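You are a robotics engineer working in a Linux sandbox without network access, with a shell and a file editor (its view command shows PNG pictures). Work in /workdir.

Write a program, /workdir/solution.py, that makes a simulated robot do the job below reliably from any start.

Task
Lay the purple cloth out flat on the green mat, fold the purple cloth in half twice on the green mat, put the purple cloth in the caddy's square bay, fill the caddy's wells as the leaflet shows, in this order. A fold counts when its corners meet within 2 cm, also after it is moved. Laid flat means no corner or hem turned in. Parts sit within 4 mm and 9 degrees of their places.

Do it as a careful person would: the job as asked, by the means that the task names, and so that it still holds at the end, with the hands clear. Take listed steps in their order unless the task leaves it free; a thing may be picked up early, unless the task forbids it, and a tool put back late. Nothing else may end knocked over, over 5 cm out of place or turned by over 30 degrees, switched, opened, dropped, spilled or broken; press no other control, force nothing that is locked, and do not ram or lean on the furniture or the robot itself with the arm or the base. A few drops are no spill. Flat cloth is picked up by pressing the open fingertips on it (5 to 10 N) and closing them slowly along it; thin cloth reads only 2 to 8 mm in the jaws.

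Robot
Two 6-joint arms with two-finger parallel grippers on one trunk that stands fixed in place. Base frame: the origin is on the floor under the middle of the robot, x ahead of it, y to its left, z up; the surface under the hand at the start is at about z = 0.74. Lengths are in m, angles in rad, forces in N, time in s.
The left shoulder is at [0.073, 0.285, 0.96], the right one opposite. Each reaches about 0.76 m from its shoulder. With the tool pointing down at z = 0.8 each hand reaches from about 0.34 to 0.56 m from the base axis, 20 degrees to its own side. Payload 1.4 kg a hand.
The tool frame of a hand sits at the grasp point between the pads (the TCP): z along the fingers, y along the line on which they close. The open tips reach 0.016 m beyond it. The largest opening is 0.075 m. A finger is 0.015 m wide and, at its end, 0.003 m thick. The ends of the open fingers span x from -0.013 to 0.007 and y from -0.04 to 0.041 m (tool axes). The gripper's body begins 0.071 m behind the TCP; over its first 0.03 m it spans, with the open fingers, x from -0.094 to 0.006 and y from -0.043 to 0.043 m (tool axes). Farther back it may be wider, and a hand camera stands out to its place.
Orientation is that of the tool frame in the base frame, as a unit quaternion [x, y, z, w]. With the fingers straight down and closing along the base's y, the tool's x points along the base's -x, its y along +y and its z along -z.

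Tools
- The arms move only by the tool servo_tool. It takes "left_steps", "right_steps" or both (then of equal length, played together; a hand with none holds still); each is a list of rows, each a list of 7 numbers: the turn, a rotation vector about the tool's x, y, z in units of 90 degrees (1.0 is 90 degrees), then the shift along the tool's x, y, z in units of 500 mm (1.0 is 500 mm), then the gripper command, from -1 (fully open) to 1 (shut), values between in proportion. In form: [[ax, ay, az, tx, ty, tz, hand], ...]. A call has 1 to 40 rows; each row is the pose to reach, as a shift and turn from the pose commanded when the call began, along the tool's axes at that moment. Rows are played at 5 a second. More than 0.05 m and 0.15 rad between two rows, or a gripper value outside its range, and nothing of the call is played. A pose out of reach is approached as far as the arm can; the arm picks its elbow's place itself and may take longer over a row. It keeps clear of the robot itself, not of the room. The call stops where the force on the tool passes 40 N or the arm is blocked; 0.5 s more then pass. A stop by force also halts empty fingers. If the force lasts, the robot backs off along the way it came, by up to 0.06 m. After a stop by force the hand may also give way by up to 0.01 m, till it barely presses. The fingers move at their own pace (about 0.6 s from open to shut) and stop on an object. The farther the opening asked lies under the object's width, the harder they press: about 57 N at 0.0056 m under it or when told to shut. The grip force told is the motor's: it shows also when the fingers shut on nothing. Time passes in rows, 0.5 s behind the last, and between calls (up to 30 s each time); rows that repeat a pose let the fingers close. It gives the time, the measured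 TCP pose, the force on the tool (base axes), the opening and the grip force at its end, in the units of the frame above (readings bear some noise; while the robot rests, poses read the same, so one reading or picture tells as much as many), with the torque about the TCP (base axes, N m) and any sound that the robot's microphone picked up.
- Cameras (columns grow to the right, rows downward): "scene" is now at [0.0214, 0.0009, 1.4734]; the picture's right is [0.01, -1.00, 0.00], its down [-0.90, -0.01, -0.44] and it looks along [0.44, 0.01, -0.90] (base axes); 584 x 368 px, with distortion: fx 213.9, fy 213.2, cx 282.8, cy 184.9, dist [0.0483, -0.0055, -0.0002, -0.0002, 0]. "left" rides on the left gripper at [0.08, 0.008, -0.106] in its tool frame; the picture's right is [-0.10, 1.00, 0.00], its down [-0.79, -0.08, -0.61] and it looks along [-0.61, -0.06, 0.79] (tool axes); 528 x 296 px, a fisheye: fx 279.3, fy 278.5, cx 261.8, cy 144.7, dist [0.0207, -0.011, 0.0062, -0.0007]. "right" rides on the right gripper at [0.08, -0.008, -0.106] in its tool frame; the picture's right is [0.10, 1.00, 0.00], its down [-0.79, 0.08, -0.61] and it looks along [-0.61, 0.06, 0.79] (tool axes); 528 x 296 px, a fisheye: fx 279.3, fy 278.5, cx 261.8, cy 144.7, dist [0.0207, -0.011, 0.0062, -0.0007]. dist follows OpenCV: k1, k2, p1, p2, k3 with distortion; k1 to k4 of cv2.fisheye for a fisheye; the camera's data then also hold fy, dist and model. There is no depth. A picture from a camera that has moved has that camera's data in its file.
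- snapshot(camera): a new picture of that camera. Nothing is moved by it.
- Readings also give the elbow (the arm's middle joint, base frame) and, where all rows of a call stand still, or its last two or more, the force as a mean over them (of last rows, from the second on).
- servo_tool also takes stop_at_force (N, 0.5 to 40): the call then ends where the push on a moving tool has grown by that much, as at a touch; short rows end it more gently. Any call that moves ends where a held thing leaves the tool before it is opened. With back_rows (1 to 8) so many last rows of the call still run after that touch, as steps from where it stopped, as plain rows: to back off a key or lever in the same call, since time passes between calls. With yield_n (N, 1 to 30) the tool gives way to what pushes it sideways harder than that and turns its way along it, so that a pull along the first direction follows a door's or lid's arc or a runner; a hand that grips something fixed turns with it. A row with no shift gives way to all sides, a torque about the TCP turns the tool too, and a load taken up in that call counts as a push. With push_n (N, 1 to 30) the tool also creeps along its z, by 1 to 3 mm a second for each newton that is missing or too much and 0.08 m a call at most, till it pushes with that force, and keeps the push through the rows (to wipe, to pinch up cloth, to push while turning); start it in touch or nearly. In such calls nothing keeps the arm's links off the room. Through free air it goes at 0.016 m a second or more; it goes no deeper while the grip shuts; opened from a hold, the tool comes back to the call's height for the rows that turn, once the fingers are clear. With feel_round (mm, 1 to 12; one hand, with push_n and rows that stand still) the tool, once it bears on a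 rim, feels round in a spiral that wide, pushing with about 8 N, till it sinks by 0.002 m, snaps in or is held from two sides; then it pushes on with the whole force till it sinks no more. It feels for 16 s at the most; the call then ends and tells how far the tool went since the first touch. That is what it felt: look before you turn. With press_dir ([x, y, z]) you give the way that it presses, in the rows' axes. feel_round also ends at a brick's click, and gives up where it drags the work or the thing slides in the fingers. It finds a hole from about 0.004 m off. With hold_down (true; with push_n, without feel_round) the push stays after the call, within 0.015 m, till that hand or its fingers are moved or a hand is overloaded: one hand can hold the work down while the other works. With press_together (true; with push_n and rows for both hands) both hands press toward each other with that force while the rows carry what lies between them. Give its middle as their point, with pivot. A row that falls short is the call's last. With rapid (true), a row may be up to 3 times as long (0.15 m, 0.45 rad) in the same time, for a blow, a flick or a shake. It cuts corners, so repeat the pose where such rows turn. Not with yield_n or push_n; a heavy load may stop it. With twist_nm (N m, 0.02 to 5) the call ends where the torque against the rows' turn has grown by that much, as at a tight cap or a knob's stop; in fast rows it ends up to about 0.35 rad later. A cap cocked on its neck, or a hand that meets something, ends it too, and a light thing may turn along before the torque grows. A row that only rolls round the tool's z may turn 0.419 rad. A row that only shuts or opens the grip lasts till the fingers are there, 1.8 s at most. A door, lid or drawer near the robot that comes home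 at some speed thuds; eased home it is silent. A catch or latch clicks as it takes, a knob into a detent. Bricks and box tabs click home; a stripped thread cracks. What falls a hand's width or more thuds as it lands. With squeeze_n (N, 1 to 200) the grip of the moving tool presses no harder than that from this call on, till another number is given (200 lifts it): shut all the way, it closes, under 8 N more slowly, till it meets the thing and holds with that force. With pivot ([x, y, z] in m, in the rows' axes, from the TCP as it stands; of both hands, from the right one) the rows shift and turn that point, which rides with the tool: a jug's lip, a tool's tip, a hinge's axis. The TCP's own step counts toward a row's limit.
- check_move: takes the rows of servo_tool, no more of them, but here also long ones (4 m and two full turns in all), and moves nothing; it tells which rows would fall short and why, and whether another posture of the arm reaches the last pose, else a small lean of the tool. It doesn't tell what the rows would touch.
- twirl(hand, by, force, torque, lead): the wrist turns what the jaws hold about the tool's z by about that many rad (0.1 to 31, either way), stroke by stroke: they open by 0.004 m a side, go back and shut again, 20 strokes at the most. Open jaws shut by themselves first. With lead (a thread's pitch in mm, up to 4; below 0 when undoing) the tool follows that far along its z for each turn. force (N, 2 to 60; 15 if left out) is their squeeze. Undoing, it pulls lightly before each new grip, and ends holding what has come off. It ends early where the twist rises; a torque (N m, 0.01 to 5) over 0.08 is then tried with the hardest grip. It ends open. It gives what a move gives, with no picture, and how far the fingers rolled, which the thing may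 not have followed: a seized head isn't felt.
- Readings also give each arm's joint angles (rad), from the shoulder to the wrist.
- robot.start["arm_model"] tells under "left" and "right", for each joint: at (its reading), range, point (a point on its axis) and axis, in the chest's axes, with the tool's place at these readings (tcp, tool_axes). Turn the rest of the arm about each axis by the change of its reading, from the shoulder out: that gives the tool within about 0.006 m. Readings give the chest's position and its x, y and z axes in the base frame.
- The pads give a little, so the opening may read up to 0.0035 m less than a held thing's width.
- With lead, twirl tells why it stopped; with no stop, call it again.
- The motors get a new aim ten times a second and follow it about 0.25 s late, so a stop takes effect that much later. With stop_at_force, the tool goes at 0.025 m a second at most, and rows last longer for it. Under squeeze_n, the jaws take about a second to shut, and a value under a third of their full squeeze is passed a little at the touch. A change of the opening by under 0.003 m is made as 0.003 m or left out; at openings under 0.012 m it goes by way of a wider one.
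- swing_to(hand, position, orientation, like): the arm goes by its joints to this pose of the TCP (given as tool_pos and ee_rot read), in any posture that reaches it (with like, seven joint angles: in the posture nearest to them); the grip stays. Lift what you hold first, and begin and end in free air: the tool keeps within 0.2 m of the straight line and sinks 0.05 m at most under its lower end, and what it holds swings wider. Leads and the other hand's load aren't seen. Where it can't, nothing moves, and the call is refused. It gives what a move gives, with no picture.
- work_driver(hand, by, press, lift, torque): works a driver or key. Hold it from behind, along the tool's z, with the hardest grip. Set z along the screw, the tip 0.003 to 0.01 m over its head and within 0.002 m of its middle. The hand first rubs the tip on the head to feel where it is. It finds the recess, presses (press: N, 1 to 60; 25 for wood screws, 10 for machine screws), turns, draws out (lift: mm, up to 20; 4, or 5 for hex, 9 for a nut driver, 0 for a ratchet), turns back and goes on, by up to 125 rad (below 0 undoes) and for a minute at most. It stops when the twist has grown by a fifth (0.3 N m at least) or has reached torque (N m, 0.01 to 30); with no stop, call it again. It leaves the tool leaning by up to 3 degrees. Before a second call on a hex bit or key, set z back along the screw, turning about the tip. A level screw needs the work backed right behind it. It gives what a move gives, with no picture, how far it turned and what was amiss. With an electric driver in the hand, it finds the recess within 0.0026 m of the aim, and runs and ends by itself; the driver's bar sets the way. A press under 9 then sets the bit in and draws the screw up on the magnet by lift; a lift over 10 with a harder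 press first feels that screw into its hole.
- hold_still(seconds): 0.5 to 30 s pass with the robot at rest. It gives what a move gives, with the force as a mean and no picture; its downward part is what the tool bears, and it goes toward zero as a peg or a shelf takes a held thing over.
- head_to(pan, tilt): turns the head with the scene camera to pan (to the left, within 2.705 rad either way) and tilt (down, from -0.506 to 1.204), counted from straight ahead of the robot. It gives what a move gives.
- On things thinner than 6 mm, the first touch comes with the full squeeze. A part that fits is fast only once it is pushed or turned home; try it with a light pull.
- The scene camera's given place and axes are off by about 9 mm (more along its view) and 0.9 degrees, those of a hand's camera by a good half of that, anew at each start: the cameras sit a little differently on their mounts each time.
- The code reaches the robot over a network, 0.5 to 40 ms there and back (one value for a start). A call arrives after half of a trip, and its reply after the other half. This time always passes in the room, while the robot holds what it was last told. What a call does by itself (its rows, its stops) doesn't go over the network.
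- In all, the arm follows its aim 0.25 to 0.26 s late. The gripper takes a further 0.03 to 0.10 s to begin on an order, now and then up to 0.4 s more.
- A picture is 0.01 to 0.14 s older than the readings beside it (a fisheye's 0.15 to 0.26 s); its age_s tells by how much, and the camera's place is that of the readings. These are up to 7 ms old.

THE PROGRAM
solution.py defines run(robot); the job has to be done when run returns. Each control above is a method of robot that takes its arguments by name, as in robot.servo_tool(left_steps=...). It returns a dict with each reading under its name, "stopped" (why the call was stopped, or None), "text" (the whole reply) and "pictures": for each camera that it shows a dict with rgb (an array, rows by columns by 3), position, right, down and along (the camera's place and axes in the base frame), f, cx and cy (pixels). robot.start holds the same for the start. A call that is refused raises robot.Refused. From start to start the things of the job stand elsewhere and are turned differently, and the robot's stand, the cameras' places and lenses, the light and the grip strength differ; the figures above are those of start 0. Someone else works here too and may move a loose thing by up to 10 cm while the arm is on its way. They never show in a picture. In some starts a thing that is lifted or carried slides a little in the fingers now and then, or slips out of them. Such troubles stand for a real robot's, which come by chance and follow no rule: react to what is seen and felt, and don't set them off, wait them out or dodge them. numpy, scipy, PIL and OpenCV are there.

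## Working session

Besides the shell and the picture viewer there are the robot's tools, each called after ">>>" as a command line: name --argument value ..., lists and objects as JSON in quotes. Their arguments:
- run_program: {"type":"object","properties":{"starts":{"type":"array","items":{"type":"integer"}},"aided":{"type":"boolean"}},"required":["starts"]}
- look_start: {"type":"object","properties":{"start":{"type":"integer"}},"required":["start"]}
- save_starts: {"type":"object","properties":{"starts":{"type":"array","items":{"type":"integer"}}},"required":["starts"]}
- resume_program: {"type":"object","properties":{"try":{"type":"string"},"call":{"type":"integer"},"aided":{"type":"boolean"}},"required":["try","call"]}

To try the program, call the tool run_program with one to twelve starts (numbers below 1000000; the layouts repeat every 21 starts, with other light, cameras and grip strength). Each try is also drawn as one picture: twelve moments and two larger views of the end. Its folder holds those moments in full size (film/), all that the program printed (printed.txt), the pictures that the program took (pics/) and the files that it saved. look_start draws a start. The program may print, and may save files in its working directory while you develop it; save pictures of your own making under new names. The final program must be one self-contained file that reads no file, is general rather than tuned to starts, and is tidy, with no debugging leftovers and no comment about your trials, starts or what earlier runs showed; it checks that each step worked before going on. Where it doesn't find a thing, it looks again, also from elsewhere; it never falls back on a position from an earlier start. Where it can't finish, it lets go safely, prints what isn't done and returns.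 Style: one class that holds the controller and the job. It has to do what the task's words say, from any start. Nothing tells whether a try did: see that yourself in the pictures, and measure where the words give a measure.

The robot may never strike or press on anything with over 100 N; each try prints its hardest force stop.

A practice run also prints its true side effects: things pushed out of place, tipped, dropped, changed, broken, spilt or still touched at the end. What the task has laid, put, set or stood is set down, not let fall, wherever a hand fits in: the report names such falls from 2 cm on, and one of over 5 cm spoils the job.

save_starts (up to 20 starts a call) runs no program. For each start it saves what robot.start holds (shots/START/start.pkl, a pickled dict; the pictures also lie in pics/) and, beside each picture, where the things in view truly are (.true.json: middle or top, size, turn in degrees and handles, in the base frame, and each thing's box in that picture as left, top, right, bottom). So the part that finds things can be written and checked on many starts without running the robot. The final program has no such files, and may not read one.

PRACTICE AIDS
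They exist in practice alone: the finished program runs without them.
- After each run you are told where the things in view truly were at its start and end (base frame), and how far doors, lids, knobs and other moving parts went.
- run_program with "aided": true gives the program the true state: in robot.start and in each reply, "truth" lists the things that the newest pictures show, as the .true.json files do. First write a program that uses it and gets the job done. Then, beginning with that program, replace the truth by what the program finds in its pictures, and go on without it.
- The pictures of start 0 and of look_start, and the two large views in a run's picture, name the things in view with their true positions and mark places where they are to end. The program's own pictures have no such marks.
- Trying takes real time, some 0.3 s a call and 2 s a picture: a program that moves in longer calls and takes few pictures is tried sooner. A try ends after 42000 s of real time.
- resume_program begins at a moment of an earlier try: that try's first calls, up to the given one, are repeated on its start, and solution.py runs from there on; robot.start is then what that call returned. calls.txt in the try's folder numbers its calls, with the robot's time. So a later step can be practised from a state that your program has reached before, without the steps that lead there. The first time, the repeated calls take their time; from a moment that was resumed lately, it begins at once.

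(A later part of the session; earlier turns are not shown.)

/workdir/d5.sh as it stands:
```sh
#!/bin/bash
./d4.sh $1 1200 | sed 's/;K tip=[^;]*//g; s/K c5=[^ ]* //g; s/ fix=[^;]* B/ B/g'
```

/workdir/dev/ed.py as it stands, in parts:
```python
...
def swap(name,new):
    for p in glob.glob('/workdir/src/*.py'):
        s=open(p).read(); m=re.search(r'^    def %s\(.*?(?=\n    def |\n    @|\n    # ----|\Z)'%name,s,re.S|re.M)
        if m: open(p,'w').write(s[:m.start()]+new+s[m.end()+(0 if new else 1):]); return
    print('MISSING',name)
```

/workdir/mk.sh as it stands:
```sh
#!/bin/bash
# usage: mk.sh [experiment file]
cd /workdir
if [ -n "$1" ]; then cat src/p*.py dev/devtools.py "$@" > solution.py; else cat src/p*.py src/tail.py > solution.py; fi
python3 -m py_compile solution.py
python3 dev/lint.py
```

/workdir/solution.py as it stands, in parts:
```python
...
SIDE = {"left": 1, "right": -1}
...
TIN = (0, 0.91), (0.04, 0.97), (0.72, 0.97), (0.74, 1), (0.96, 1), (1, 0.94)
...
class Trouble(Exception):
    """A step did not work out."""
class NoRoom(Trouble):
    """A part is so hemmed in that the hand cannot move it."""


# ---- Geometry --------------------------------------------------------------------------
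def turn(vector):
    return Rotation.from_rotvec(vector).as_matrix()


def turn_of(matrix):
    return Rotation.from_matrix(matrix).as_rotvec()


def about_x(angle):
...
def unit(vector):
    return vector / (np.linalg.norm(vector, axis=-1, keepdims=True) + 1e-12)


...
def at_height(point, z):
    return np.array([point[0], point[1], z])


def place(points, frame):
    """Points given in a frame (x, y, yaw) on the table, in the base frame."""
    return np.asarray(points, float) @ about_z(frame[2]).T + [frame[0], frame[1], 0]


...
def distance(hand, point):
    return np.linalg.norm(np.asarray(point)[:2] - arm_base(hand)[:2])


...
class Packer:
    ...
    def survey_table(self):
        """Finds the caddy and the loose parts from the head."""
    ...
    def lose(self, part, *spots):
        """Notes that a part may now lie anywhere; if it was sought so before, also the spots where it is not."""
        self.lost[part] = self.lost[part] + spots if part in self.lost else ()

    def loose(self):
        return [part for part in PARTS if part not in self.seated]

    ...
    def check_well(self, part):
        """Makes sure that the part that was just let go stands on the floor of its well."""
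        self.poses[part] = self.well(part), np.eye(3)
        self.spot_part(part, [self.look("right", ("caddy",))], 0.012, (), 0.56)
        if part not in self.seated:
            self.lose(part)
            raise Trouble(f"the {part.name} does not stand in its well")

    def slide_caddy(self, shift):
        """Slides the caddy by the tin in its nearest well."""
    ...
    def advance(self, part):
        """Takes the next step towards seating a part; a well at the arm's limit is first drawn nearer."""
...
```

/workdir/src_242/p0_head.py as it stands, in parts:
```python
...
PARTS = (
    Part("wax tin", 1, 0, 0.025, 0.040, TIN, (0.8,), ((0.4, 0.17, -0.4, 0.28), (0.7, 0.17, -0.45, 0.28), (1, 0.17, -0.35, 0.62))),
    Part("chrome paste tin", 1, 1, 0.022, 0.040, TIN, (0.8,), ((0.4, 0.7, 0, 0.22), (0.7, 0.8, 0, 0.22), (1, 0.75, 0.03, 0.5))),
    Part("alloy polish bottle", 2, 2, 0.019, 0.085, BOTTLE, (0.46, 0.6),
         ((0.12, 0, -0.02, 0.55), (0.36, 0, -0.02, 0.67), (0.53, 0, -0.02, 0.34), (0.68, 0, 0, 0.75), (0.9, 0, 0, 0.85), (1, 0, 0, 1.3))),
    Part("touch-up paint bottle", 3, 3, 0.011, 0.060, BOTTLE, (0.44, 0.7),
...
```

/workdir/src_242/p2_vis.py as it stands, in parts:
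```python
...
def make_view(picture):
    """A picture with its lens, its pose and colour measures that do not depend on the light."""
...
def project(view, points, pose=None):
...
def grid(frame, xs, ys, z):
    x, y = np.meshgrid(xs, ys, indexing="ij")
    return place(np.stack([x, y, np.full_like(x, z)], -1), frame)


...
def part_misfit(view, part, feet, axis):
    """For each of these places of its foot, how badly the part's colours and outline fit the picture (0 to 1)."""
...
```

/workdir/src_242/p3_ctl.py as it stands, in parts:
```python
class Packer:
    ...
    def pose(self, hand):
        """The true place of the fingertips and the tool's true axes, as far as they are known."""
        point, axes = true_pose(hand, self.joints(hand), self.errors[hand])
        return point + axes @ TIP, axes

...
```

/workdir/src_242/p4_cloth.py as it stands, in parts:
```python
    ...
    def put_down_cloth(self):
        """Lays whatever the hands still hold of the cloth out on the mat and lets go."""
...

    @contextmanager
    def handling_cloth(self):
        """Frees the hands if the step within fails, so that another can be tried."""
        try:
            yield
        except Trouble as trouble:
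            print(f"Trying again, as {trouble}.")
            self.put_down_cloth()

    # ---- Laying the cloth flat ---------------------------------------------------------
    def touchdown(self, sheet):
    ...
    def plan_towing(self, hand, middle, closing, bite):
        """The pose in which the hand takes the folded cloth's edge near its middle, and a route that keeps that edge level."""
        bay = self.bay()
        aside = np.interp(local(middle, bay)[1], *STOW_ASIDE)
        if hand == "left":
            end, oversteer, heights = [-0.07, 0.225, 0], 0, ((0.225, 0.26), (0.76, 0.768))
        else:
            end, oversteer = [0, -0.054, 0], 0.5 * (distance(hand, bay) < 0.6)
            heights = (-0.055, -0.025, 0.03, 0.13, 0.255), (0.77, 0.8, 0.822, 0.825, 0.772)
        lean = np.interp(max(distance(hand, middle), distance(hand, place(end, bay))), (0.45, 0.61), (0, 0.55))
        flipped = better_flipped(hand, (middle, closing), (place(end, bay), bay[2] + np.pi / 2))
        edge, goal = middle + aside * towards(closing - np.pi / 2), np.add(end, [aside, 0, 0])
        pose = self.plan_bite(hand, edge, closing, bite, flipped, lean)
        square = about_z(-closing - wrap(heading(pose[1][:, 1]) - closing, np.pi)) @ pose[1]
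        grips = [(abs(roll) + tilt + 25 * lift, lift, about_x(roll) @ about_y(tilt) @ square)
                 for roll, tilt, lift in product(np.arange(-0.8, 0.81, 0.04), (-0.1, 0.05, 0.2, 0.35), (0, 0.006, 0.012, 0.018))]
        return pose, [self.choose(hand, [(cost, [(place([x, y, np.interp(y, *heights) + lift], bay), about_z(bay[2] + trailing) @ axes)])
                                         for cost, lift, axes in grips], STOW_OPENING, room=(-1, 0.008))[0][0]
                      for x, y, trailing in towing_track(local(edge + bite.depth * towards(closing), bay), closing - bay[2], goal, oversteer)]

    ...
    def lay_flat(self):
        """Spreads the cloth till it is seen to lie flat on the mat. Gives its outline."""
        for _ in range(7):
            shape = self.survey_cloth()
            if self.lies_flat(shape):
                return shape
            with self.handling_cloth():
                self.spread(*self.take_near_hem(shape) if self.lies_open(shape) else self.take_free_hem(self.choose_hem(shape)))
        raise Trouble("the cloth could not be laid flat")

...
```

```bash
cd /workdir && cat d4.sh; ls runs/239_start785; for r in 230 232 235 238 239 240 241; do ./d5.sh $r | awk '{print}' | grep -E "^[0-9_a-z]*(676|680|718|722|739|743|760|764|781|785|806|802)" | cut -c1-700; done; cat dev/e101.py | head -40
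```

```text
#!/bin/bash
cd /workdir; python3 - "$@" <<'Q'
import sys,glob,os,re
for d in sorted(glob.glob('runs/%s_start*'%sys.argv[1])):
    L=[l.strip() for l in open(d+'/dbg.txt').read().replace('the ','').split('\n') if l.strip() and not re.match(r'cad|WRONG|MARK|[ns]\d|w\d\.\d/\d\.\d$|@\d+ open 1.0 s\d+$|tow|[lr]-?\d\.\d$',l)]
    print(d.split('start')[1]+'L%d'%(int(d.split('start')[1])%21),';'.join(L)[:int(sys.argv[2]) if len(sys.argv)>2 else 900])
Q
date +%T
calls.txt
dbg.txt
film
film.png
lag.npy
log.pkl
pics
printed.txt
solution.py
state_103.pkl
state_136.pkl
state_197.pkl
state_221.pkl
state_243.pkl
state_42.pkl
state_77.pkl
state_end.pkl
trace.pkl
676L4 @77 open 0.99 s289;@111 A2/13 B-3/9;w7.1;sur=6.8 B-1 C-11;@151 A6/15 B-4/9 D4/13 M16;w8.4;@193 A-1/20 B-5/11 D-2/19 M20;C(-76 53) 0.782
680L8 @77 open 0.99 s289;a corner of cloth was missed or bunched up;@102 open 0.98 s282;@135 A4/12 B-6/7;w7.4;sur=5.7 B0 C-7;@174 A10/9 B-6/6 D7/5 M16;w9.0;@210 A-3/10 B-7/8 D-3/3 M11;C(-75 56) 0.782
718L4 @110 A4/10 B1/8;w4.7;sur=4.2 B1 C-3;@153 A6/2 B1/4 D2/-8 M12;w9.0;@183 A-2/-1 B1/7 D-3/-12 M19;C(-86 58) 0.783
722L8 @77 open 0.98 s285;@108 A10/14 B-2/8;w6.8;sur=5.2 B-1 C-7;@147 A11/10 B4/7 D3/11 M15;w8.4;@169 A1/21 B-1/13 D-6/18 M21;C(-82 46) 0.778
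739L4 @79 open 0.98 s260;PARTS;#wax t;notip wax t;#saddl;notip saddl;#wax t;l0.2 h26;#wax t;OK;#chrom;l0.2 h25;#chrom;OK;#alloy;l0.2 h23;#alloy;OK;#touch;l0.2 h23;#touch;OK;#spoke NOTFOUND;#spoke;spoke brush is no longer under hand;#spoke NOTFOUND;#spoke;l0.0 h59;#spoke;OK;#saddl;l0.2 h23;#saddl;OK;#visor;l0.0 h44;#visor;OK;DONE
743L8 @79 open 0.99 s287;PARTS;#wax t;notip wax t;#alloy NOTFOUND;#alloy;notip alloy;#wax t;wax tin is no longer under hand;MOVED wax t (-72 -3) 0;#wax t;!110  r:meet robot's;!111  r:meet robot's;!114  r:meet robot's;!115  r:meet robot's;l0.0 h41;#wax t;OK;#chrom;l0.2 h25;#chrom;OK;#alloy NOTFOUND;#alloy;l0.2 h40;#alloy;OK;#touch;l0.0 h24;#touch;OK;#spoke;l0.2 h24;#spoke;OK;#saddl;l0.2 h24;#saddl;OK;#visor;l0.2 h24;#visor;OK;DONE
764L8 @79 open 0.99 s292;hem(51 -7 23);@111 A10/14 B0/10;w6.5;sur=6.9 B0 C-10;pat8;@170 A16/10 B0/9 D14/9 M19;w9.2;@195 A8/18 B-2/12 D11/16 M20;pat21(-85 69);@214 A7/12 B0/9 D11/11 M16;C(-84 46) 0.78
781L4 hem(64 -13 100);@113 A-11/18 B-3/12;w6.7;sur=8.7 B0 C-12;@174 A-8/-4 B-3/3 D11/3 M20;w9.9;@204 A-9/-4 B-1/6 D5/4 M16;out(-90 64);@225 A-11/-6 B-3/2 D4/-1 M16;C(-79 54) 0.776 GAP16
785L8 @77 open 0.97 s287;a corner of cloth was missed or bunched up;@103 open 0.97 s279;hem(57 8 -28);@136 A0/11 B-12/5;w4.9;sur=5.0 B-1 C-4;@197 A-2/0 B-12/0 D1/-6 M14;w8.2;@221 A-12/-4 B-12/-1 D-11/-22 M25;out(-81 69);@243 A-13/-3 B-9/-1 D-13/-16 M21;C(-67 63) 0.781 GAP21
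806L8 @78 open 0.99 s288;hem(56 -9 38);@111 A9/15 B0/8;w4.6;sur=6.5 B0 C-8;@170 A7/-3 B1/3 D6/1 M8;w8.6;wall(-78 68);@195 A-1/-1 B1/10 D-3/2 M11;out(-78 66);@217 A-4/-3 B2/5 D-6/-1 M10;C(-75 52) 0.78 GAP10
802L4 hem(55 -7 48);@106 A1/12 B3/10;w4.6;sur=6.1 B3 C-7;@165 A2/-2 B2/2 D11/1 M11;w8.4;wall(-84 73);@189 A-7/-6 B2/3 D1/-7 M13;out(-85 69);@211 A-7/-8 B0/-2 D-2/-8 M11;C(-80 62) 0.779 GAP11
def lay(j,t,hand=None):
    frame,floor=j.pf; j.snapshot('scene'); T=1e3*(local(TT(j),frame)-[0,0,floor]); tip,ax=j.pose(hand); H=1e3*(local(tip-j.width(hand)/2*ax[:,1],frame)-[0,0,floor])
    j.__dict__.setdefault('trace',[]).append((t,T,H)); pickle.dump(j.trace,open('trace.pkl','wb'))
_pi=Packer.pat_in
def pi(j,h,c,f,*a):
    t='m' if c[2]==MAT_Z else 'b'; j.pf=np.r_[c[:2],f],c[2]; lay(j,t,h); j.pk=[t,0]
    try: _pi(j,h,c,f,*a)
    except Trouble as e: D('NOPAT',e); raise
    finally: j.pk=None; j.reply=j.robot.hold_still(seconds=1.); lay(j,t+'e',h)
Packer.pat_in=pi
def _st(j,r,g,*a):
    if getattr(j,'pk',None):
        j.pk[1]+=1
        if j.pk[1]>1: lay(j,'%s%d'%tuple(j.pk),list(g)[0])
hook('settle',after=_st)
hook('open_corner',after=lambda j,r,h,*a: h=='right' and D('out'+ii(local(r,j.bay())[:2])))
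hook('lower_hem',after=lambda j,r,f: D('hem'+ii([*local(at_height(r,0),f)[:2],wrap(r[2]-f[2])])))
def experiment(j):
    begin(j); j.pack_cloth(); j.survey_cloth(); D("C"+ii(local(TT(j)[2],j.caddy)[:2]-BAY_MIDDLE),j.robot.truth["purple cloth"]["top_z"],'GAP%.0f'%(1e3*cdist(TT(j)[:,:2],TT(j)[:,:2]).max()))
    if FULL: D('PARTS'); mark(j,'parts'); j.fill_wells(); j.survey_cloth()
_oc=outer_corner
def outer_corner(v,p,f,s):
    r=_oc(v,p,f,s)
    if not v.fisheye: D('wall'+ii((r-p)[:2]@about_z(f)[:2,:2]+STOWED_CORNER[:2]))
    return r
hook('clear_wall',after=lambda j,r,*a: keep(j,j.last86,'XW'))
```

```bash
cd /workdir && for r in 240 241; do ./d5.sh $r | sed 's/ .*;\(@[0-9]* A[^;]*;w[^;]*;\(wall\|@\)\)/ \1/' | cut -c1-220; done | sort -t L -k2 -n; for r in 224 226 230 232 237 238 239 240 241; do ./d5.sh $r | grep -E "D-?[0-9]+/-?[0-9]+ M[0-9]+;w[0-9.]+;.*D-?[0-9]+/-?[0-9]+ M[0-9]+;w" | cut -c1-400; done
```

```text
22:30:55
22:30:55
798L0 @165 A2/5 B1/9 D4/4 M9;w7.4;wall(-78 78);@192 A-6/5 B1/11 D6/4 M12;out(-77 73);@214 A-7/-2 B0/5 D4/0 M11;C(-74 59) 0.78 GAP11
799L1 @167 A7/4 B5/6 D5/0 M8;w8.1;wall(-64 79);@196 A7/15 B5/12 D10/8 M17;out(-74 62);@218 A5/12 B5/10 D9/8 M13;C(-69 45) 0.779 GAP14
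800L2 @170 A2/3 B5/8 D8/9 M12;w8.8;wall(-83 71);@194 A-6/6 B3/12 D3/10 M12;out(-88 71);@216 A-10/2 B2/6 D-2/5 M13;C(-76 55) 0.779 GAP13
801L3 @194 A0/3 B-2/6 D11/5 M13;w8.8;wall(-85 69);@222 A-3/-1 B-1/10 D5/1 M11;out(-84 69);@244 A-3/-4 B0/4 D6/-1 M9;C(-84 57) 0.782 GAP9
802L4 @165 A2/-2 B2/2 D11/1 M11;w8.4;wall(-84 73);@189 A-7/-6 B2/3 D1/-7 M13;out(-85 69);@211 A-7/-8 B0/-2 D-2/-8 M11;C(-80 62) 0.779 GAP11
803L5 @189 A2/3 B2/10 D4/12 M13;w8.6;wall(-84 64);@214 A0/1 B2/13 D5/9 M13;out(-87 62);@235 A-2/-2 B1/9 D3/6 M11;C(-87 47) 0.78 GAP11
804L6 @163 A8/9 B3/10 D5/6 M12;w9.0;wall(-75 84);@193 A9/18 B1/12 D9/12 M20;out(-76 68);@215 A6/14 B0/10 D7/10 M15;C(-70 49) 0.779 GAP16
825L6 @161 A9/6 B-4/5 D4/0 M13;w7.0;wall(-78 85);@188 A12/23 B-1/16 D11/12 M26;out(-75 76);@208 A11/16 B-1/11 D9/9 M19;C(-73 52) 0.78 GAP20
805L7 @191 A7/5 B-3/5 D4/-2 M10;w8.4;wall(-77 86);@218 A10/4 B-1/0 D11/-11 M16;out(-80 78);@240 A11/0 B0/-1 D10/-8 M13;C(-70 71) 0.778 GAP12
806L8 @170 A7/-3 B1/3 D6/1 M8;w8.6;wall(-78 68);@195 A-1/-1 B1/10 D-3/2 M11;out(-78 66);@217 A-4/-3 B2/5 D-6/-1 M10;C(-75 52) 0.78 GAP10
807L9 @202 A1/-5 B5/2 D9/2 M11;w7.1;wall(-80 89);@230 A-2/-4 B6/6 D5/-6 M13;out(-88 75);@250 A-4/-1 B5/4 D4/-1 M10;C(-75 65) 0.781 GAP10
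788L11 @161 A-4/2 B3/5 D9/2 M13;w8.4;wall(-84 87);@190 A-14/-1 B3/9 D0/-3 M20;left hand cannot look at [0.65, -0.52, 0.76];@194 A-14/-1 B3/9 D0/-3 M20;left hand cannot look at [0.65, -0.52, 0.76];@198 A-14/-1 B3/9 D0/-3 
809L11 @164 A-2/2 B4/6 D14/6 M16;w8.4;wall(-84 83);@191 A-9/-5 B2/13 D7/1 M21;out(-87 74);@212 A-8/-7 B2/4 D6/-1 M15;C(-80 59) 0.783 GAP15
789L12 @165 A5/3 B-4/4 D-2/-1 M9;w8.3;wall(-68 84);@195 A11/18 B1/14 D6/9 M21;out(-69 71);@215 A10/14 B1/11 D4/7 M17;C(-64 50) 0.777 GAP17
810L12 @168 A8/5 B-4/5 D10/2 M14;w10.4;wall(-71 77);@196 A11/4 B-2/0 D11/-7 M15;out(-67 75);@217 A11/1 B-2/-2 D11/-5 M13;C(-62 69) 0.779 GAP14
790L13 @158 A7/0 B1/2 D5/2 M7;w8.2;wall(-87 79);@184 A4/-2 B0/4 D4/-10 M15;out(-90 59);@202 A1/-6 B-1/-1 D2/-10 M10;C(-85 47) 0.785 GAP10
811L13 @164 A2/-4 B-2/4 D10/-2 M13;w8.2;wall(-73 80);@191 A-6/-7 B-2/11 D7/-6 M19;out(-70 67);@212 A-7/-6 B-2/8 D6/-5 M15;C(-66 53) 0.782 GAP16
791L14 @169 A11/6 B0/6 D10/3 M13;w8.0;wall(-86 70);@194 A3/-4 B2/5 D1/-10 M15;out(-88 67);@214 A1/-6 B-1/-2 D0/-12 M12;C(-88 53) 0.783 GAP12
792L15 @170 A12/9 B-1/4 D6/5 M15;w8.6;wall(-76 74);@198 A10/15 B0/-3 D5/2 M21;out(-88 69);@219 A13/10 B0/-3 D5/1 M18;C(-82 53) 0.784 GAP18
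793L16 @165 A9/8 B3/8 D7/9 M12;w8.1;wall(-87 60);@192 A8/12 B3/6 D10/10 M14;out(-85 61);@214 A5/11 B3/6 D6/10 M12;C(-77 41) 0.779 GAP12
794L17 @170 A7/0 B-1/0 D8/-6 M11;w7.6;wall(-83 76);@202 A5/6 B-3/1 D5/-7 M13;out(-83 73);@224 A7/4 B-1/0 D7/-4 M9;C(-77 62) 0.785 GAP9
795L18 @166 A5/1 B-3/5 D0/1 M9;w8.5;wall(-88 80);@192 A-4/-1 B-4/10 D-6/-5 M15;out(-91 68);@214 A-5/-5 B-5/4 D-6/-7 M11;C(-83 54) 0.779 GAP11
796L19 @186 A4/11 B8/11 D6/10 M14;w8.1;wall(-79 74);@215 A1/9 B6/8 D6/3 M10;out(-79 71);@237 A-3/3 B7/4 D3/1 M10;C(-79 63) 0.779 GAP10
797L20 @169 A0/-3 B-1/1 D0/1 M4;w8.5;wall(-83 75);@193 A-3/1 B0/6 D4/-4 M11;out(-87 73);@214 A-5/0 B-1/2 D3/-2 M8;C(-79 60) 0.78 GAP8
```

```bash
cd /workdir && sed -n 243,326p src/p4_cloth.py; python3 - <<'Q'
import cv2,glob,numpy as np
rows=[]
for d in sorted(glob.glob('/workdir/runs/242_start*')):
    f=sorted(glob.glob(d+'/pics/*.png')); k=[x.split('_')[-1][0] for x in f]; s=''.join(k); i=s.find('slrlrs',20)
    if i<0: print(d,s); continue
    im=[cv2.imread(f[i+1])[0:220,110:420],cv2.imread(f[i+3])[20:240,110:420]]
    o=np.clip(np.hstack(im)*1.4,0,255).astype(np.uint8); cv2.putText(o,d[-4:],(2,14),0,.5,(0,255,255)); rows.append(o)
rows+=[rows[0]*0]*(-len(rows)%3)
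cv2.imwrite('/workdir/view/a.png',np.vstack([np.hstack(rows[k:k+3]) for k in range(0,len(rows),3)]))
Q
```

```text
        if raised and hand == "right":
            with suppress(Trouble):
                poses, flipped = self.plan_scoop(hand, point, facing + closing, flipped)
                self.scoop_corner(hand, poses)
                offset = self.pose(hand)[0] - point
        if not self.holds_cloth(hand):
            offset = (0.012 if raised else 0.017) * towards(facing + inward)
            tip = at_height(point + offset, RAISED_Z - 0.016 if raised else MAT_Z)
            poses, flipped = self.plan_nip(hand, tip, facing + closing, flipped)
            self.nip_corner(hand, poses[0], raised)
        if not self.holds_cloth(hand):
            raise Trouble(f"the {hand} hand missed its corner of the cloth")
        return offset, hem_spot(hand, offset + drawn_in * towards(facing), facing), flipped

    def carry_hem(self, hold, frame, stations, slack=-0.001):
        """Carries the hem's middle through stations: x and z in `frame`, the hands' tilt, and y if it is not 0."""
        routes = {hand: [(place([x, sum(y) - slack * SIDE[hand], z] + spot, frame), jaw_axes(frame[2], tilt, SPLAY * SIDE[hand], flipped))
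                         for x, z, tilt, *y in stations] for hand, (spot, flipped) in hold.items()}
        self.carry(routes)
        return {hand: route[-1][0] for hand, route in routes.items()}

    def make_room(self, pivot):
        """Leans the left hand, and swings its corner about the hem's other end, till the right arm can pass."""
        tip, axes = self.pose("left")
        line = towards(bearing("right", pivot))
        share = np.clip((0.21 - (tip - pivot) @ np.cross(UP, line)) / 0.08, 0, 1)
        if share > 0.2:
            goal = at_height(pivot + about_z(-0.16 * share) @ (tip - pivot) * 0.98, tip[2] + 0.03)
            self.carry({"left": [(tip + 0.025 * UP, axes), (goal, turn(-0.4 * share * line) @ axes)]})

    def take_free_hem(self, hem):
        """Takes the crumpled cloth by the ends of one hem. Gives how the hands hold it, and the hem's frame."""
        facing, hold, corners = heading(hem["left"].point - hem["right"].point) - np.pi / 2, {}, {}
        for hand in SIDE:
            offset, *hold[hand] = self.take_corner(hand, hem[hand], facing)
            if hand == "left":
                self.make_room(hem["right"].point)
            corners[hand] = self.pose(hand)[0] - offset
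        return hold, hem_frame(corners)

    def take_near_hem(self, shape):
        """Takes the open cloth by its near corners. Gives how the hands hold it, and the hem's frame."""
        seen = cloth_box(self.draw_away(shape), self.sheet[2])[2]
        corners = {"right": seen[0], "left": seen[1]}
        facing = hem_frame(corners)[2]
        flips = {hand: better_flipped(hand, (corners[hand], facing)) for hand in SIDE}

        def bites():
            return {hand: self.plan_bite(hand, corners[hand] - 0.011 * towards(facing + side * np.pi / 2),
                                         facing, CORNER_BITE, flips[hand], BITE_LEAN[hand]) for hand, side in SIDE.items()}

        self.hover(bites(), FULL_OPENING)
        corners = {hand: corner_near(self.look(hand), corners[hand], towards(facing + side * 0.75 * np.pi)).point
                   for hand, side in SIDE.items()}
        pinned = self.bite(bites(), facing, CORNER_BITE)
        if not all(self.holds_cloth(hand) and self.width(hand) < 0.01 for hand in SIDE):
            raise Trouble("a corner of the cloth was missed or bunched up")
        spots = {hand: hem_spot(hand, pinned[hand] - corners[hand], facing) * [0, 1, 0] + [PLEAT[hand], 0, 0] for hand in SIDE}
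        return {hand: (spots[hand], flips[hand]) for hand in SIDE}, hem_frame(corners)

    def spread(self, hold, start):
        """Lifts the cloth by one hem till it hangs open, and draws it down onto the mat."""
        sheet = self.sheet
        start[2] = sheet[2] + wrap(start[2] - sheet[2])
        for gone, turned, z, tilt in ((0.15, 0.15, 0.86, 0.1), (0.5, 0.55, 0.97, 0.4), (1, 1, 1.07, 0.4)):
            self.carry_hem(hold, start + (sheet - start) * [gone, gone, turned], [(0, z, tilt)], 0.005)
        run_up, aside = self.touchdown(sheet)
        self.carry_hem(hold, sheet, [(run_up, 1.045, 0.8, aside)])
        self.reply = self.robot.hold_still(seconds=1.0)
        righting = np.interp(place([-0.15, -0.15, 0], sheet)[0], (0.26, 0.3), (0.6, 0.4))
        tips = self.carry_hem(hold, sheet, [(run_up - share * (run_up + 0.146), z, 0.8 - righting * share, aside * max(1 - share / 0.8, 0))
                                            for share, z in ((0.3, 0.995), (0.57, 0.94), (0.79, 0.87), (0.92, 0.81), (1, 0.753))])
        self.settle({hand: tip + 0.008 * SIDE[hand] * towards(sheet[2] + np.pi / 2) for hand, tip in tips.items()}, 0.003, 1)
        self.grip({hand: 0.03 for hand in SIDE}, 3)

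    # ---- Folding and stowing -----------------------------------------------------------
    def lower_hem(self, frame):
        """The frame of the hem that the hanging cloth has been laid down from, at the origin of `frame`."""
        hem = hem_frame({hand: outer_corner(self.look(hand), place([0.06, 0.15 * side, CLOTH_Z], frame), frame[2], side)
                         for hand, side in SIDE.items()})
        if abs(wrap(hem[2] - frame[2])) > 0.15:
            raise Trouble("the lower half of the cloth has come down askew")
        return hem
```

View /workdir/view/a.png

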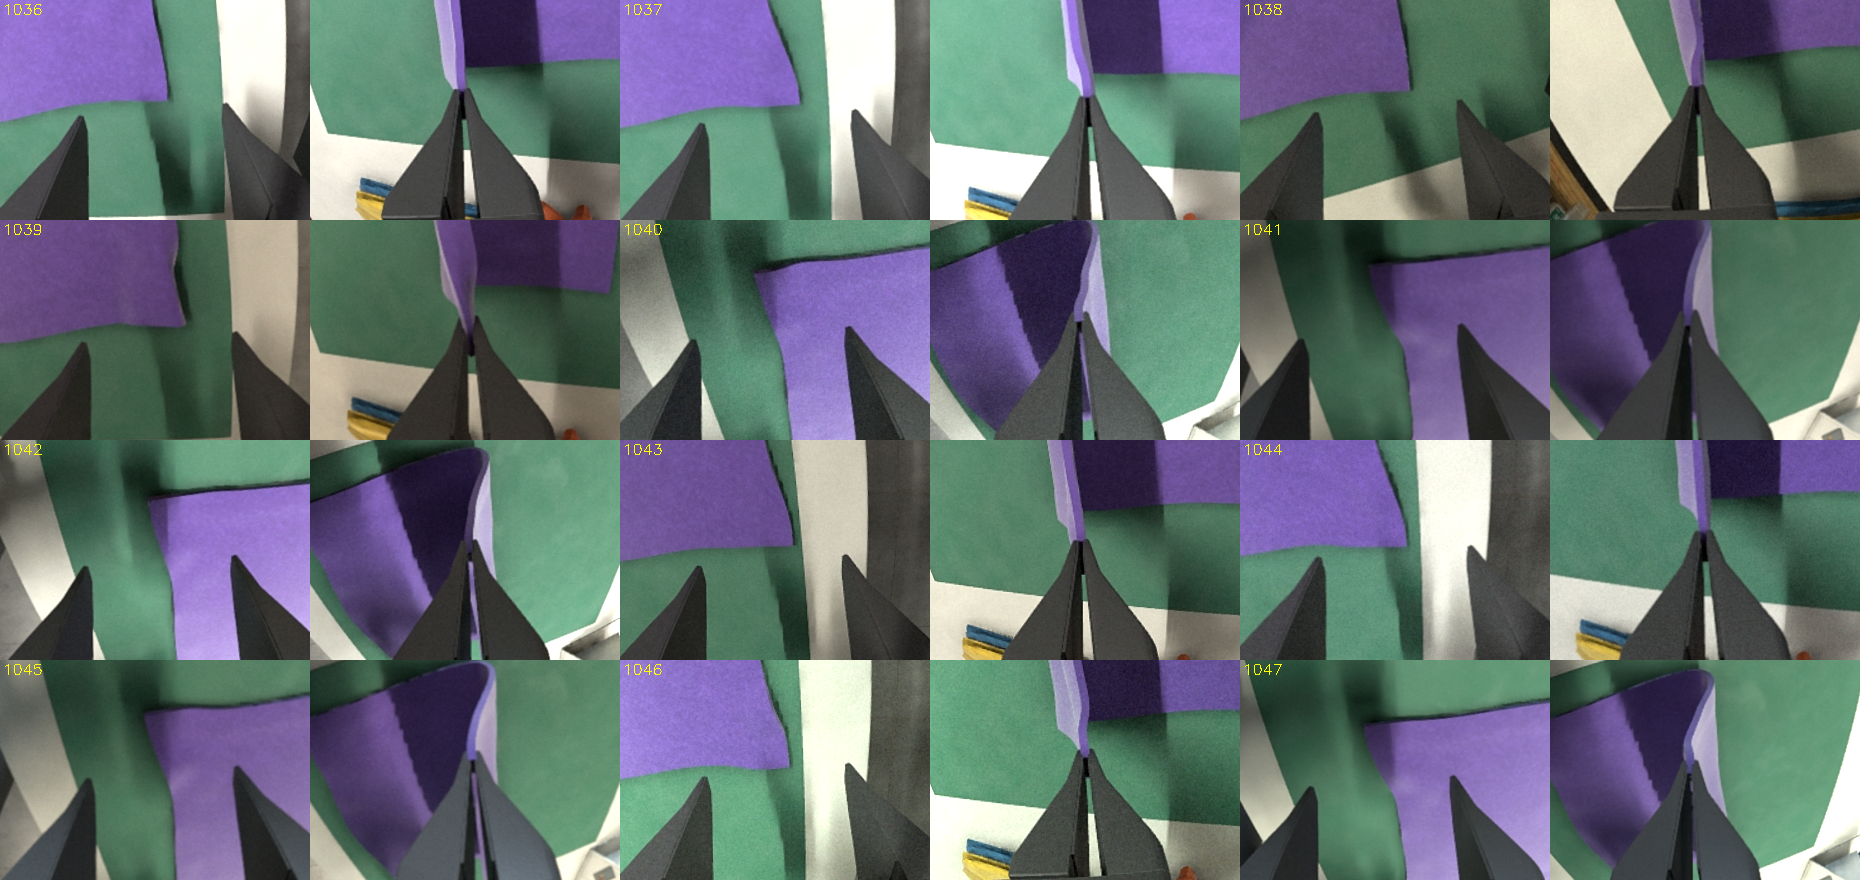

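```bash
cd /workdir && python3 - <<'Q'
import glob,re,numpy as np
R=[]
for d in sorted(glob.glob('runs/2[0-4][0-9]_start*')):
    try: t=open(d+'/dbg.txt').read()
    except: continue
    s=open(d+'/solution.py').read(); pl=re.search(r'PLEAT = (.*)',s); pl=pl.group(1) if pl else ''
    L=[l.strip() for l in t.split('\n')]; w=None
    for l in L:
        m=re.match(r'w(\d+\.\d)/(\d+\.\d)$',l)
        if m: w=tuple(map(float,m.groups()))
        m=re.match(r'@\d+ A(-?\d+)/(-?\d+) B(-?\d+)/(-?\d+)$',l)
        if m and w: R.append((d[5:],pl,*w,*map(int,m.groups()))); break
print(len(R),set(r[1] for r in R))
A=np.array([r[2:] for r in R if '0.0075' in r[1] and '0.02' in r[1]])
for name,wi,xi in (('w0-B',0,4),('w1-A',1,2),('w0-A',0,2),('w1-B',1,4)):
    print(name)
    for lo in np.arange(0,10,.5):
        k=(A[:,wi]>=lo)&(A[:,wi]<lo+.5)
        if k.any(): print('  %.1f n=%d x=%.1f sd=%.1f y=%.1f'%(lo,k.sum(),A[k,xi].mean(),A[k,xi].std(),A[k,xi+1].mean()), A[k,xi].astype(int).tolist() if k.sum()<8 else '')
Q
```

```text
354 {'{"left": 0.013, "right": 0.018}', '{"left": 0.0105, "right": 0.019}', '{"left": 0.009, "right": 0.0185}', '{"left": 0.0075, "right": 0.02}', '{"left": 0.0105, "right": 0.018}'}
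w0-B
  2.0 n=38 x=-2.7 sd=2.6 y=9.2 
  2.5 n=95 x=-2.5 sd=3.2 y=8.6 
  3.0 n=24 x=-1.4 sd=2.5 y=7.7 
  3.5 n=3 x=-3.3 sd=2.1 y=7.7 [-6, -1, -3]
  4.0 n=5 x=-0.6 sd=1.4 y=6.0 [-1, -1, -2, 2, -1]
  4.5 n=7 x=-2.6 sd=3.0 y=7.4 [-5, -4, 1, -1, 0, -8, -1]
  5.0 n=6 x=0.3 sd=1.7 y=9.8 [2, 0, 0, -1, -2, 3]
  5.5 n=2 x=0.0 sd=2.0 y=7.5 [2, -2]
  6.0 n=10 x=-2.2 sd=2.4 y=6.9 
  6.5 n=12 x=-3.3 sd=2.3 y=7.9 
  7.0 n=21 x=-1.7 sd=2.5 y=7.7 
  7.5 n=5 x=-2.0 sd=4.4 y=8.0 [-6, 6, -6, -3, -1]
  8.0 n=16 x=0.1 sd=2.4 y=8.6 
  8.5 n=6 x=0.3 sd=3.3 y=10.2 [7, -2, -3, 2, -1, -1]
w1-A
  2.0 n=66 x=0.6 sd=4.5 y=13.0 
  2.5 n=79 x=0.1 sd=4.5 y=14.1 
  3.0 n=58 x=-0.9 sd=5.6 y=14.3 
  3.5 n=20 x=0.3 sd=4.1 y=13.6 
  4.0 n=14 x=2.4 sd=4.4 y=14.1 
  4.5 n=3 x=1.7 sd=6.2 y=11.0 [0, 10, -5]
  5.0 n=1 x=9.0 sd=0.0 y=15.0 [9]
  6.0 n=2 x=-2.5 sd=1.5 y=11.5 [-4, -1]
  6.5 n=6 x=0.5 sd=3.0 y=14.3 [-1, 1, 0, 6, 1, -4]
  7.0 n=1 x=7.0 sd=0.0 y=20.0 [7]
w0-A
  2.0 n=38 x=-0.7 sd=4.2 y=14.5 
  2.5 n=95 x=0.2 sd=4.2 y=14.2 
  3.0 n=24 x=1.0 sd=6.3 y=13.2 
  3.5 n=3 x=2.0 sd=2.2 y=11.3 [3, -1, 4]
  4.0 n=5 x=-3.0 sd=7.5 y=10.6 [-11, -7, -9, 5, 7]
  4.5 n=7 x=3.0 sd=5.3 y=12.3 [-1, 0, -3, 8, 10, -2, 9]
  5.0 n=6 x=2.7 sd=4.3 y=15.5 [9, -5, 5, 0, 3, 4]
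  5.5 n=2 x=9.0 sd=0.0 y=14.5 [9, 9]
  6.0 n=10 x=1.0 sd=4.2 y=11.9 
  6.5 n=12 x=-1.2 sd=6.7 y=12.7 
  7.0 n=21 x=-0.3 sd=3.8 y=12.7 
  7.5 n=5 x=0.4 sd=3.2 y=14.8 [0, 6, 0, -4, 0]
  8.0 n=16 x=0.5 sd=4.7 y=13.9 
  8.5 n=6 x=-0.5 sd=4.3 y=15.8 [-8, 0, -1, 7, -1, 0]
w1-B
  2.0 n=66 x=-2.8 sd=2.7 y=7.5 
  2.5 n=79 x=-1.9 sd=2.7 y=8.6 
  3.0 n=58 x=-1.9 sd=3.8 y=8.9 
  3.5 n=20 x=-1.7 sd=2.1 y=8.3 
  4.0 n=14 x=-0.7 sd=2.2 y=8.6 
  4.5 n=3 x=-1.3 sd=1.2 y=6.3 [-1, 0, -3]
  5.0 n=1 x=0.0 sd=0.0 y=8.0 [0]
  6.0 n=2 x=-2.5 sd=1.5 y=5.5 [-1, -4]
  6.5 n=6 x=-0.8 sd=4.3 y=10.0 [4, -4, -6, 6, -3, -2]
  7.0 n=1 x=-6.0 sd=0.0 y=14.0 [-6]
```

```bash
cd /workdir && cat > dev/t243.py <<'Q'
import sys,glob,json,cv2,numpy as np
sys.path.insert(0,'/workdir'); import safe_242 as S
def load(f):
    d=json.load(open(f[:-3]+'json')); d['rgb']=cv2.imread(f)[...,::-1].copy(); return S.make_view(d)
def best(f,part):
    v=load(f); e=v.pose[0].copy(); out=[]
    for dz in (-.012,-.006,0,.006,.012):
        v.pose=(e+dz*S.UP,v.pose[1]); ray=v.pose[1]@[0,-.3,1]; c=e+ray*(.77-e[2])/ray[2]
        st=np.arange(-.07,.07,.002); g=S.grid((*c[:2],0),st,st,S.WELL_Z).reshape(-1,3); g[:,2]=S.WELL_Z
        m=S.part_misfit(v,part,g,S.UP); out.append((round(m.min(),2),S.project(v,g[m.argmin()]).round().tolist()))
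    return min(out)
for d in sorted(glob.glob('/workdir/runs/242_start*')):
    f=sorted(glob.glob(d+'/pics/*.png')); s=''.join(x.split('_')[-1][0] for x in f); i=s.find('srrrrs',40); j=s.find('srrrrs',i+4)
    print(d[-4:],f[i+4][-13:],best(f[i+4],S.PARTS[0]),f[j+4][-13:],best(f[j+4],S.PARTS[1]))
print(best('/workdir/runs/242_start1038/pics/494_right.png',S.PARTS[0]))
Q
timeout 200 python3 dev/t243.py
```

```text
1036 291_right.png (np.float64(0.39), [262.0, 48.0]) 330_right.png (np.float64(0.33), [263.0, 24.0])
1037 288_right.png (np.float64(0.4), [265.0, 54.0]) 318_right.png (np.float64(0.32), [263.0, 58.0])
1038 281_right.png (np.float64(0.32), [273.0, 10.0]) 327_right.png (np.float64(0.29), [277.0, 11.0])
1039 007_scene.png (np.float64(0.51), [286.0, 126.0]) 007_scene.png (np.float64(0.51), [287.0, 126.0])
1040 262_right.png (np.float64(0.31), [266.0, 17.0]) 295_right.png (np.float64(0.3), [271.0, -3.0])
1041 256_right.png (np.float64(0.4), [265.0, 55.0]) 286_right.png (np.float64(0.37), [264.0, 66.0])
1042 264_right.png (np.float64(0.35), [264.0, 48.0]) 294_right.png (np.float64(0.3), [266.0, 28.0])
1043 265_right.png (np.float64(0.39), [254.0, 57.0]) 295_right.png (np.float64(0.34), [254.0, 40.0])
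1044 007_scene.png (np.float64(0.51), [290.0, 101.0]) 007_scene.png (np.float64(0.51), [289.0, 101.0])
1045 265_right.png (np.float64(0.36), [271.0, 30.0]) 294_right.png (np.float64(0.27), [272.0, 14.0])
1046 269_right.png (np.float64(0.4), [258.0, 62.0]) 299_right.png (np.float64(0.35), [257.0, 66.0])
1047 258_right.png (np.float64(0.38), [256.0, 64.0]) 286_right.png (np.float64(0.37), [257.0, 62.0])
(np.float64(0.48), [242.0, -18.0])
```

```bash
cd /workdir && python3 - <<'Q'
import sys; sys.path.insert(0,'dev'); from ed import *
sub('''0.012, (), 0.56)''','''0.012, (), 0.46 if part.profile is TIN else 0.56)''')
sub('''        self.lost[part] = self.lost[part] + spots if part in self.lost else ()
''','''        self.lost[part] = self.lost[part] + spots if part in self.lost else ()
        self.seated = [other for other in self.seated if other is not part]
''')
swap('fill_wells','''    def seat_loose_parts(self):
        """Seats the parts step by step as the leaflet shows."""
        tries = []
        while self.loose():
            self.survey_table()
            part = min(self.loose(), key=lambda part: (part.step, tries.count(part) // 3))
            if tries.count(part) > 11:
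                raise Trouble(f"the {part.name} could not be put into its well")
            tries.append(part)
            with attempt():
                self.advance(part)

    def fill_wells(self):
        """Seats the parts, and slides the caddy back if it was drawn nearer."""
        home = at_height(self.caddy, 0)
        self.seat_loose_parts()
        for _ in range(3):
            shift = home - at_height(self.caddy, 0)
            if np.linalg.norm(shift) > 0.035:
                with attempt():
                    self.slide_caddy(shift - 0.02 * unit(shift))
                self.seat_loose_parts()
''')
sub('''    """A part is so hemmed in that the hand cannot move it."""
''','''    """A part is so hemmed in that the hand cannot move it."""


@contextmanager
def attempt(recover=lambda: None):
    """Reports a step that fails, and recovers from it, so that another can be tried."""
    try:
        yield
    except Trouble as trouble:
        print(f"Trying again, as {trouble}.")
        recover()
''')
sub('''    @contextmanager
    def handling_cloth(self):
        """Frees the hands if the step within fails, so that another can be tried."""
        try:
            yield
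        except Trouble as trouble:
            print(f"Trying again, as {trouble}.")
            self.put_down_cloth()

''','')
p='src/p4_cloth.py'; s=open(p).read(); open(p,'w').write(s.replace('self.handling_cloth()','attempt(self.put_down_cloth)'))
sub('''            end, oversteer, heights = [-0.07, 0.225, 0], 0, ((0.225, 0.26), (0.76, 0.768))
''','''            # The cloth is left as nearly in line with the bay as both arms' reach allows.
            stretch = max(distance(either, place([0, 0.225, 0], bay)) for either in SIDE)
            end, oversteer = [np.interp(stretch, (0.55, 0.61), (0, -0.07)), 0.225, 0], 0
            heights = (0.225, 0.26), (0.76, 0.768)
''')
Q
./mk.sh | tail -5; diff safe_242.py solution.py; python3 - <<'Q'
import sys,glob,json,numpy as np
sys.path.insert(0,'/workdir'); import solution as S
for n in range(21):
    f=glob.glob('/workdir/shots/%d/pics/*scene*.true.json'%n)
    if not f: continue
    t=json.load(open(f[0])); t={x['name']:x for x in (t if isinstance(t,list) else t.get('things',[]))}
    try:
        b=np.array(t["caddy's square bay"]['top']); m=t['green mat']; m=np.array(m.get('top',m.get('centre'))); u=S.unit((m-b)*[1,1,0]); p=b+.225*u
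        print(n,[round(S.distance(h,p),2) for h in S.SIDE],round(S.distance('right',b),2),end=' | ')
    except Exception as e: print(n,repr(e),list(t)[:5]); break
Q
```

```text
117a118,127
> @contextmanager
> def attempt(recover=lambda: None):
>     """Reports a step that fails, and recovers from it, so that another can be tried."""
>     try:
>         yield
>     except Trouble as trouble:
>         print(f"Trying again, as {trouble}.")
>         recover()
> 
> 
1226a1237
>         self.seated = [other for other in self.seated if other is not part]
1340,1348d1350
<     @contextmanager
<     def handling_cloth(self):
<         """Frees the hands if the step within fails, so that another can be tried."""
<         try:
<             yield
<         except Trouble as trouble:
<             print(f"Trying again, as {trouble}.")
<             self.put_down_cloth()
< 
1715c1717,1720
<             end, oversteer, heights = [-0.07, 0.225, 0], 0, ((0.225, 0.26), (0.76, 0.768))
---
>             # The cloth is left as nearly in line with the bay as both arms' reach allows.
>             stretch = max(distance(either, place([0, 0.225, 0], bay)) for either in SIDE)
>             end, oversteer = [np.interp(stretch, (0.55, 0.61), (0, -0.07)), 0.225, 0], 0
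>             heights = (0.225, 0.26), (0.76, 0.768)
1791c1796
<             with self.handling_cloth():
---
>             with attempt(self.put_down_cloth):
1807c1812
<             with self.handling_cloth():
---
>             with attempt(self.put_down_cloth):
2070c2075
<         self.spot_part(part, [self.look("right", ("caddy",))], 0.012, (), 0.56)
---
>         self.spot_part(part, [self.look("right", ("caddy",))], 0.012, (), 0.46 if part.profile is TIN else 0.56)
2142,2144c2147,2149
<     def fill_wells(self):
<         """Seats the parts step by step as the leaflet shows, and slides the caddy back if it was drawn nearer."""
<         tries, home = [], at_height(self.caddy, 0)
---
>     def seat_loose_parts(self):
>         """Seats the parts step by step as the leaflet shows."""
>         tries = []
2151c2156
<             try:
---
>             with attempt():
2153,2154c2158,2162
<             except Trouble as trouble:
<                 print(f"Trying again, as {trouble}.")
---
> 
>     def fill_wells(self):
>         """Seats the parts, and slides the caddy back if it was drawn nearer."""
>         home = at_height(self.caddy, 0)
>         self.seat_loose_parts()
2158c2166,2168
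<                 self.slide_caddy(shift - 0.02 * unit(shift))
---
>                 with attempt():
>                     self.slide_caddy(shift - 0.02 * unit(shift))
>                 self.seat_loose_parts()
0 [np.float64(0.53), np.float64(0.46)] 0.46 | 1 [np.float64(0.63), np.float64(0.45)] 0.47 | 2 [np.float64(0.57), np.float64(0.62)] 0.54 | 3 [np.float64(0.61), np.float64(0.66)] 0.56 | 4 [np.float64(0.54), np.float64(0.63)] 0.49 | 5 [np.float64(0.54), np.float64(0.62)] 0.58 | 6 [np.float64(0.63), np.float64(0.43)] 0.43 | 7 [np.float64(0.49), np.float64(0.63)] 0.56 | 8 [np.float64(0.47), np.float64(0.62)] 0.49 | 9 [np.float64(0.45), np.float64(0.61)] 0.61 | 10 [np.float64(0.53), np.float64(0.63)] 0.52 | 11 [np.float64(0.71), np.float64(0.55)] 0.58 | 12 [np.float64(0.65), np.float64(0.45)] 0.46 | 13 [np.float64(0.69), np.float64(0.5)] 0.54 | 14 [np.float64(0.56), np.float64(0.64)] 0.56 | 15 [np.float64(0.57), np.float64(0.65)] 0.54 | 16 [np.float64(0.66), np.float64(0.52)] 0.54 | 17 [np.float64(0.53), np.float64(0.65)] 0.53 | 18 [np.float64(0.6), np.float64(0.45)] 0.45 | 19 [np.float64(0.48), np.float64(0.62)] 0.64 | 20 [np.float64(0.68), np.float64(0.54)] 0.57 | 
```

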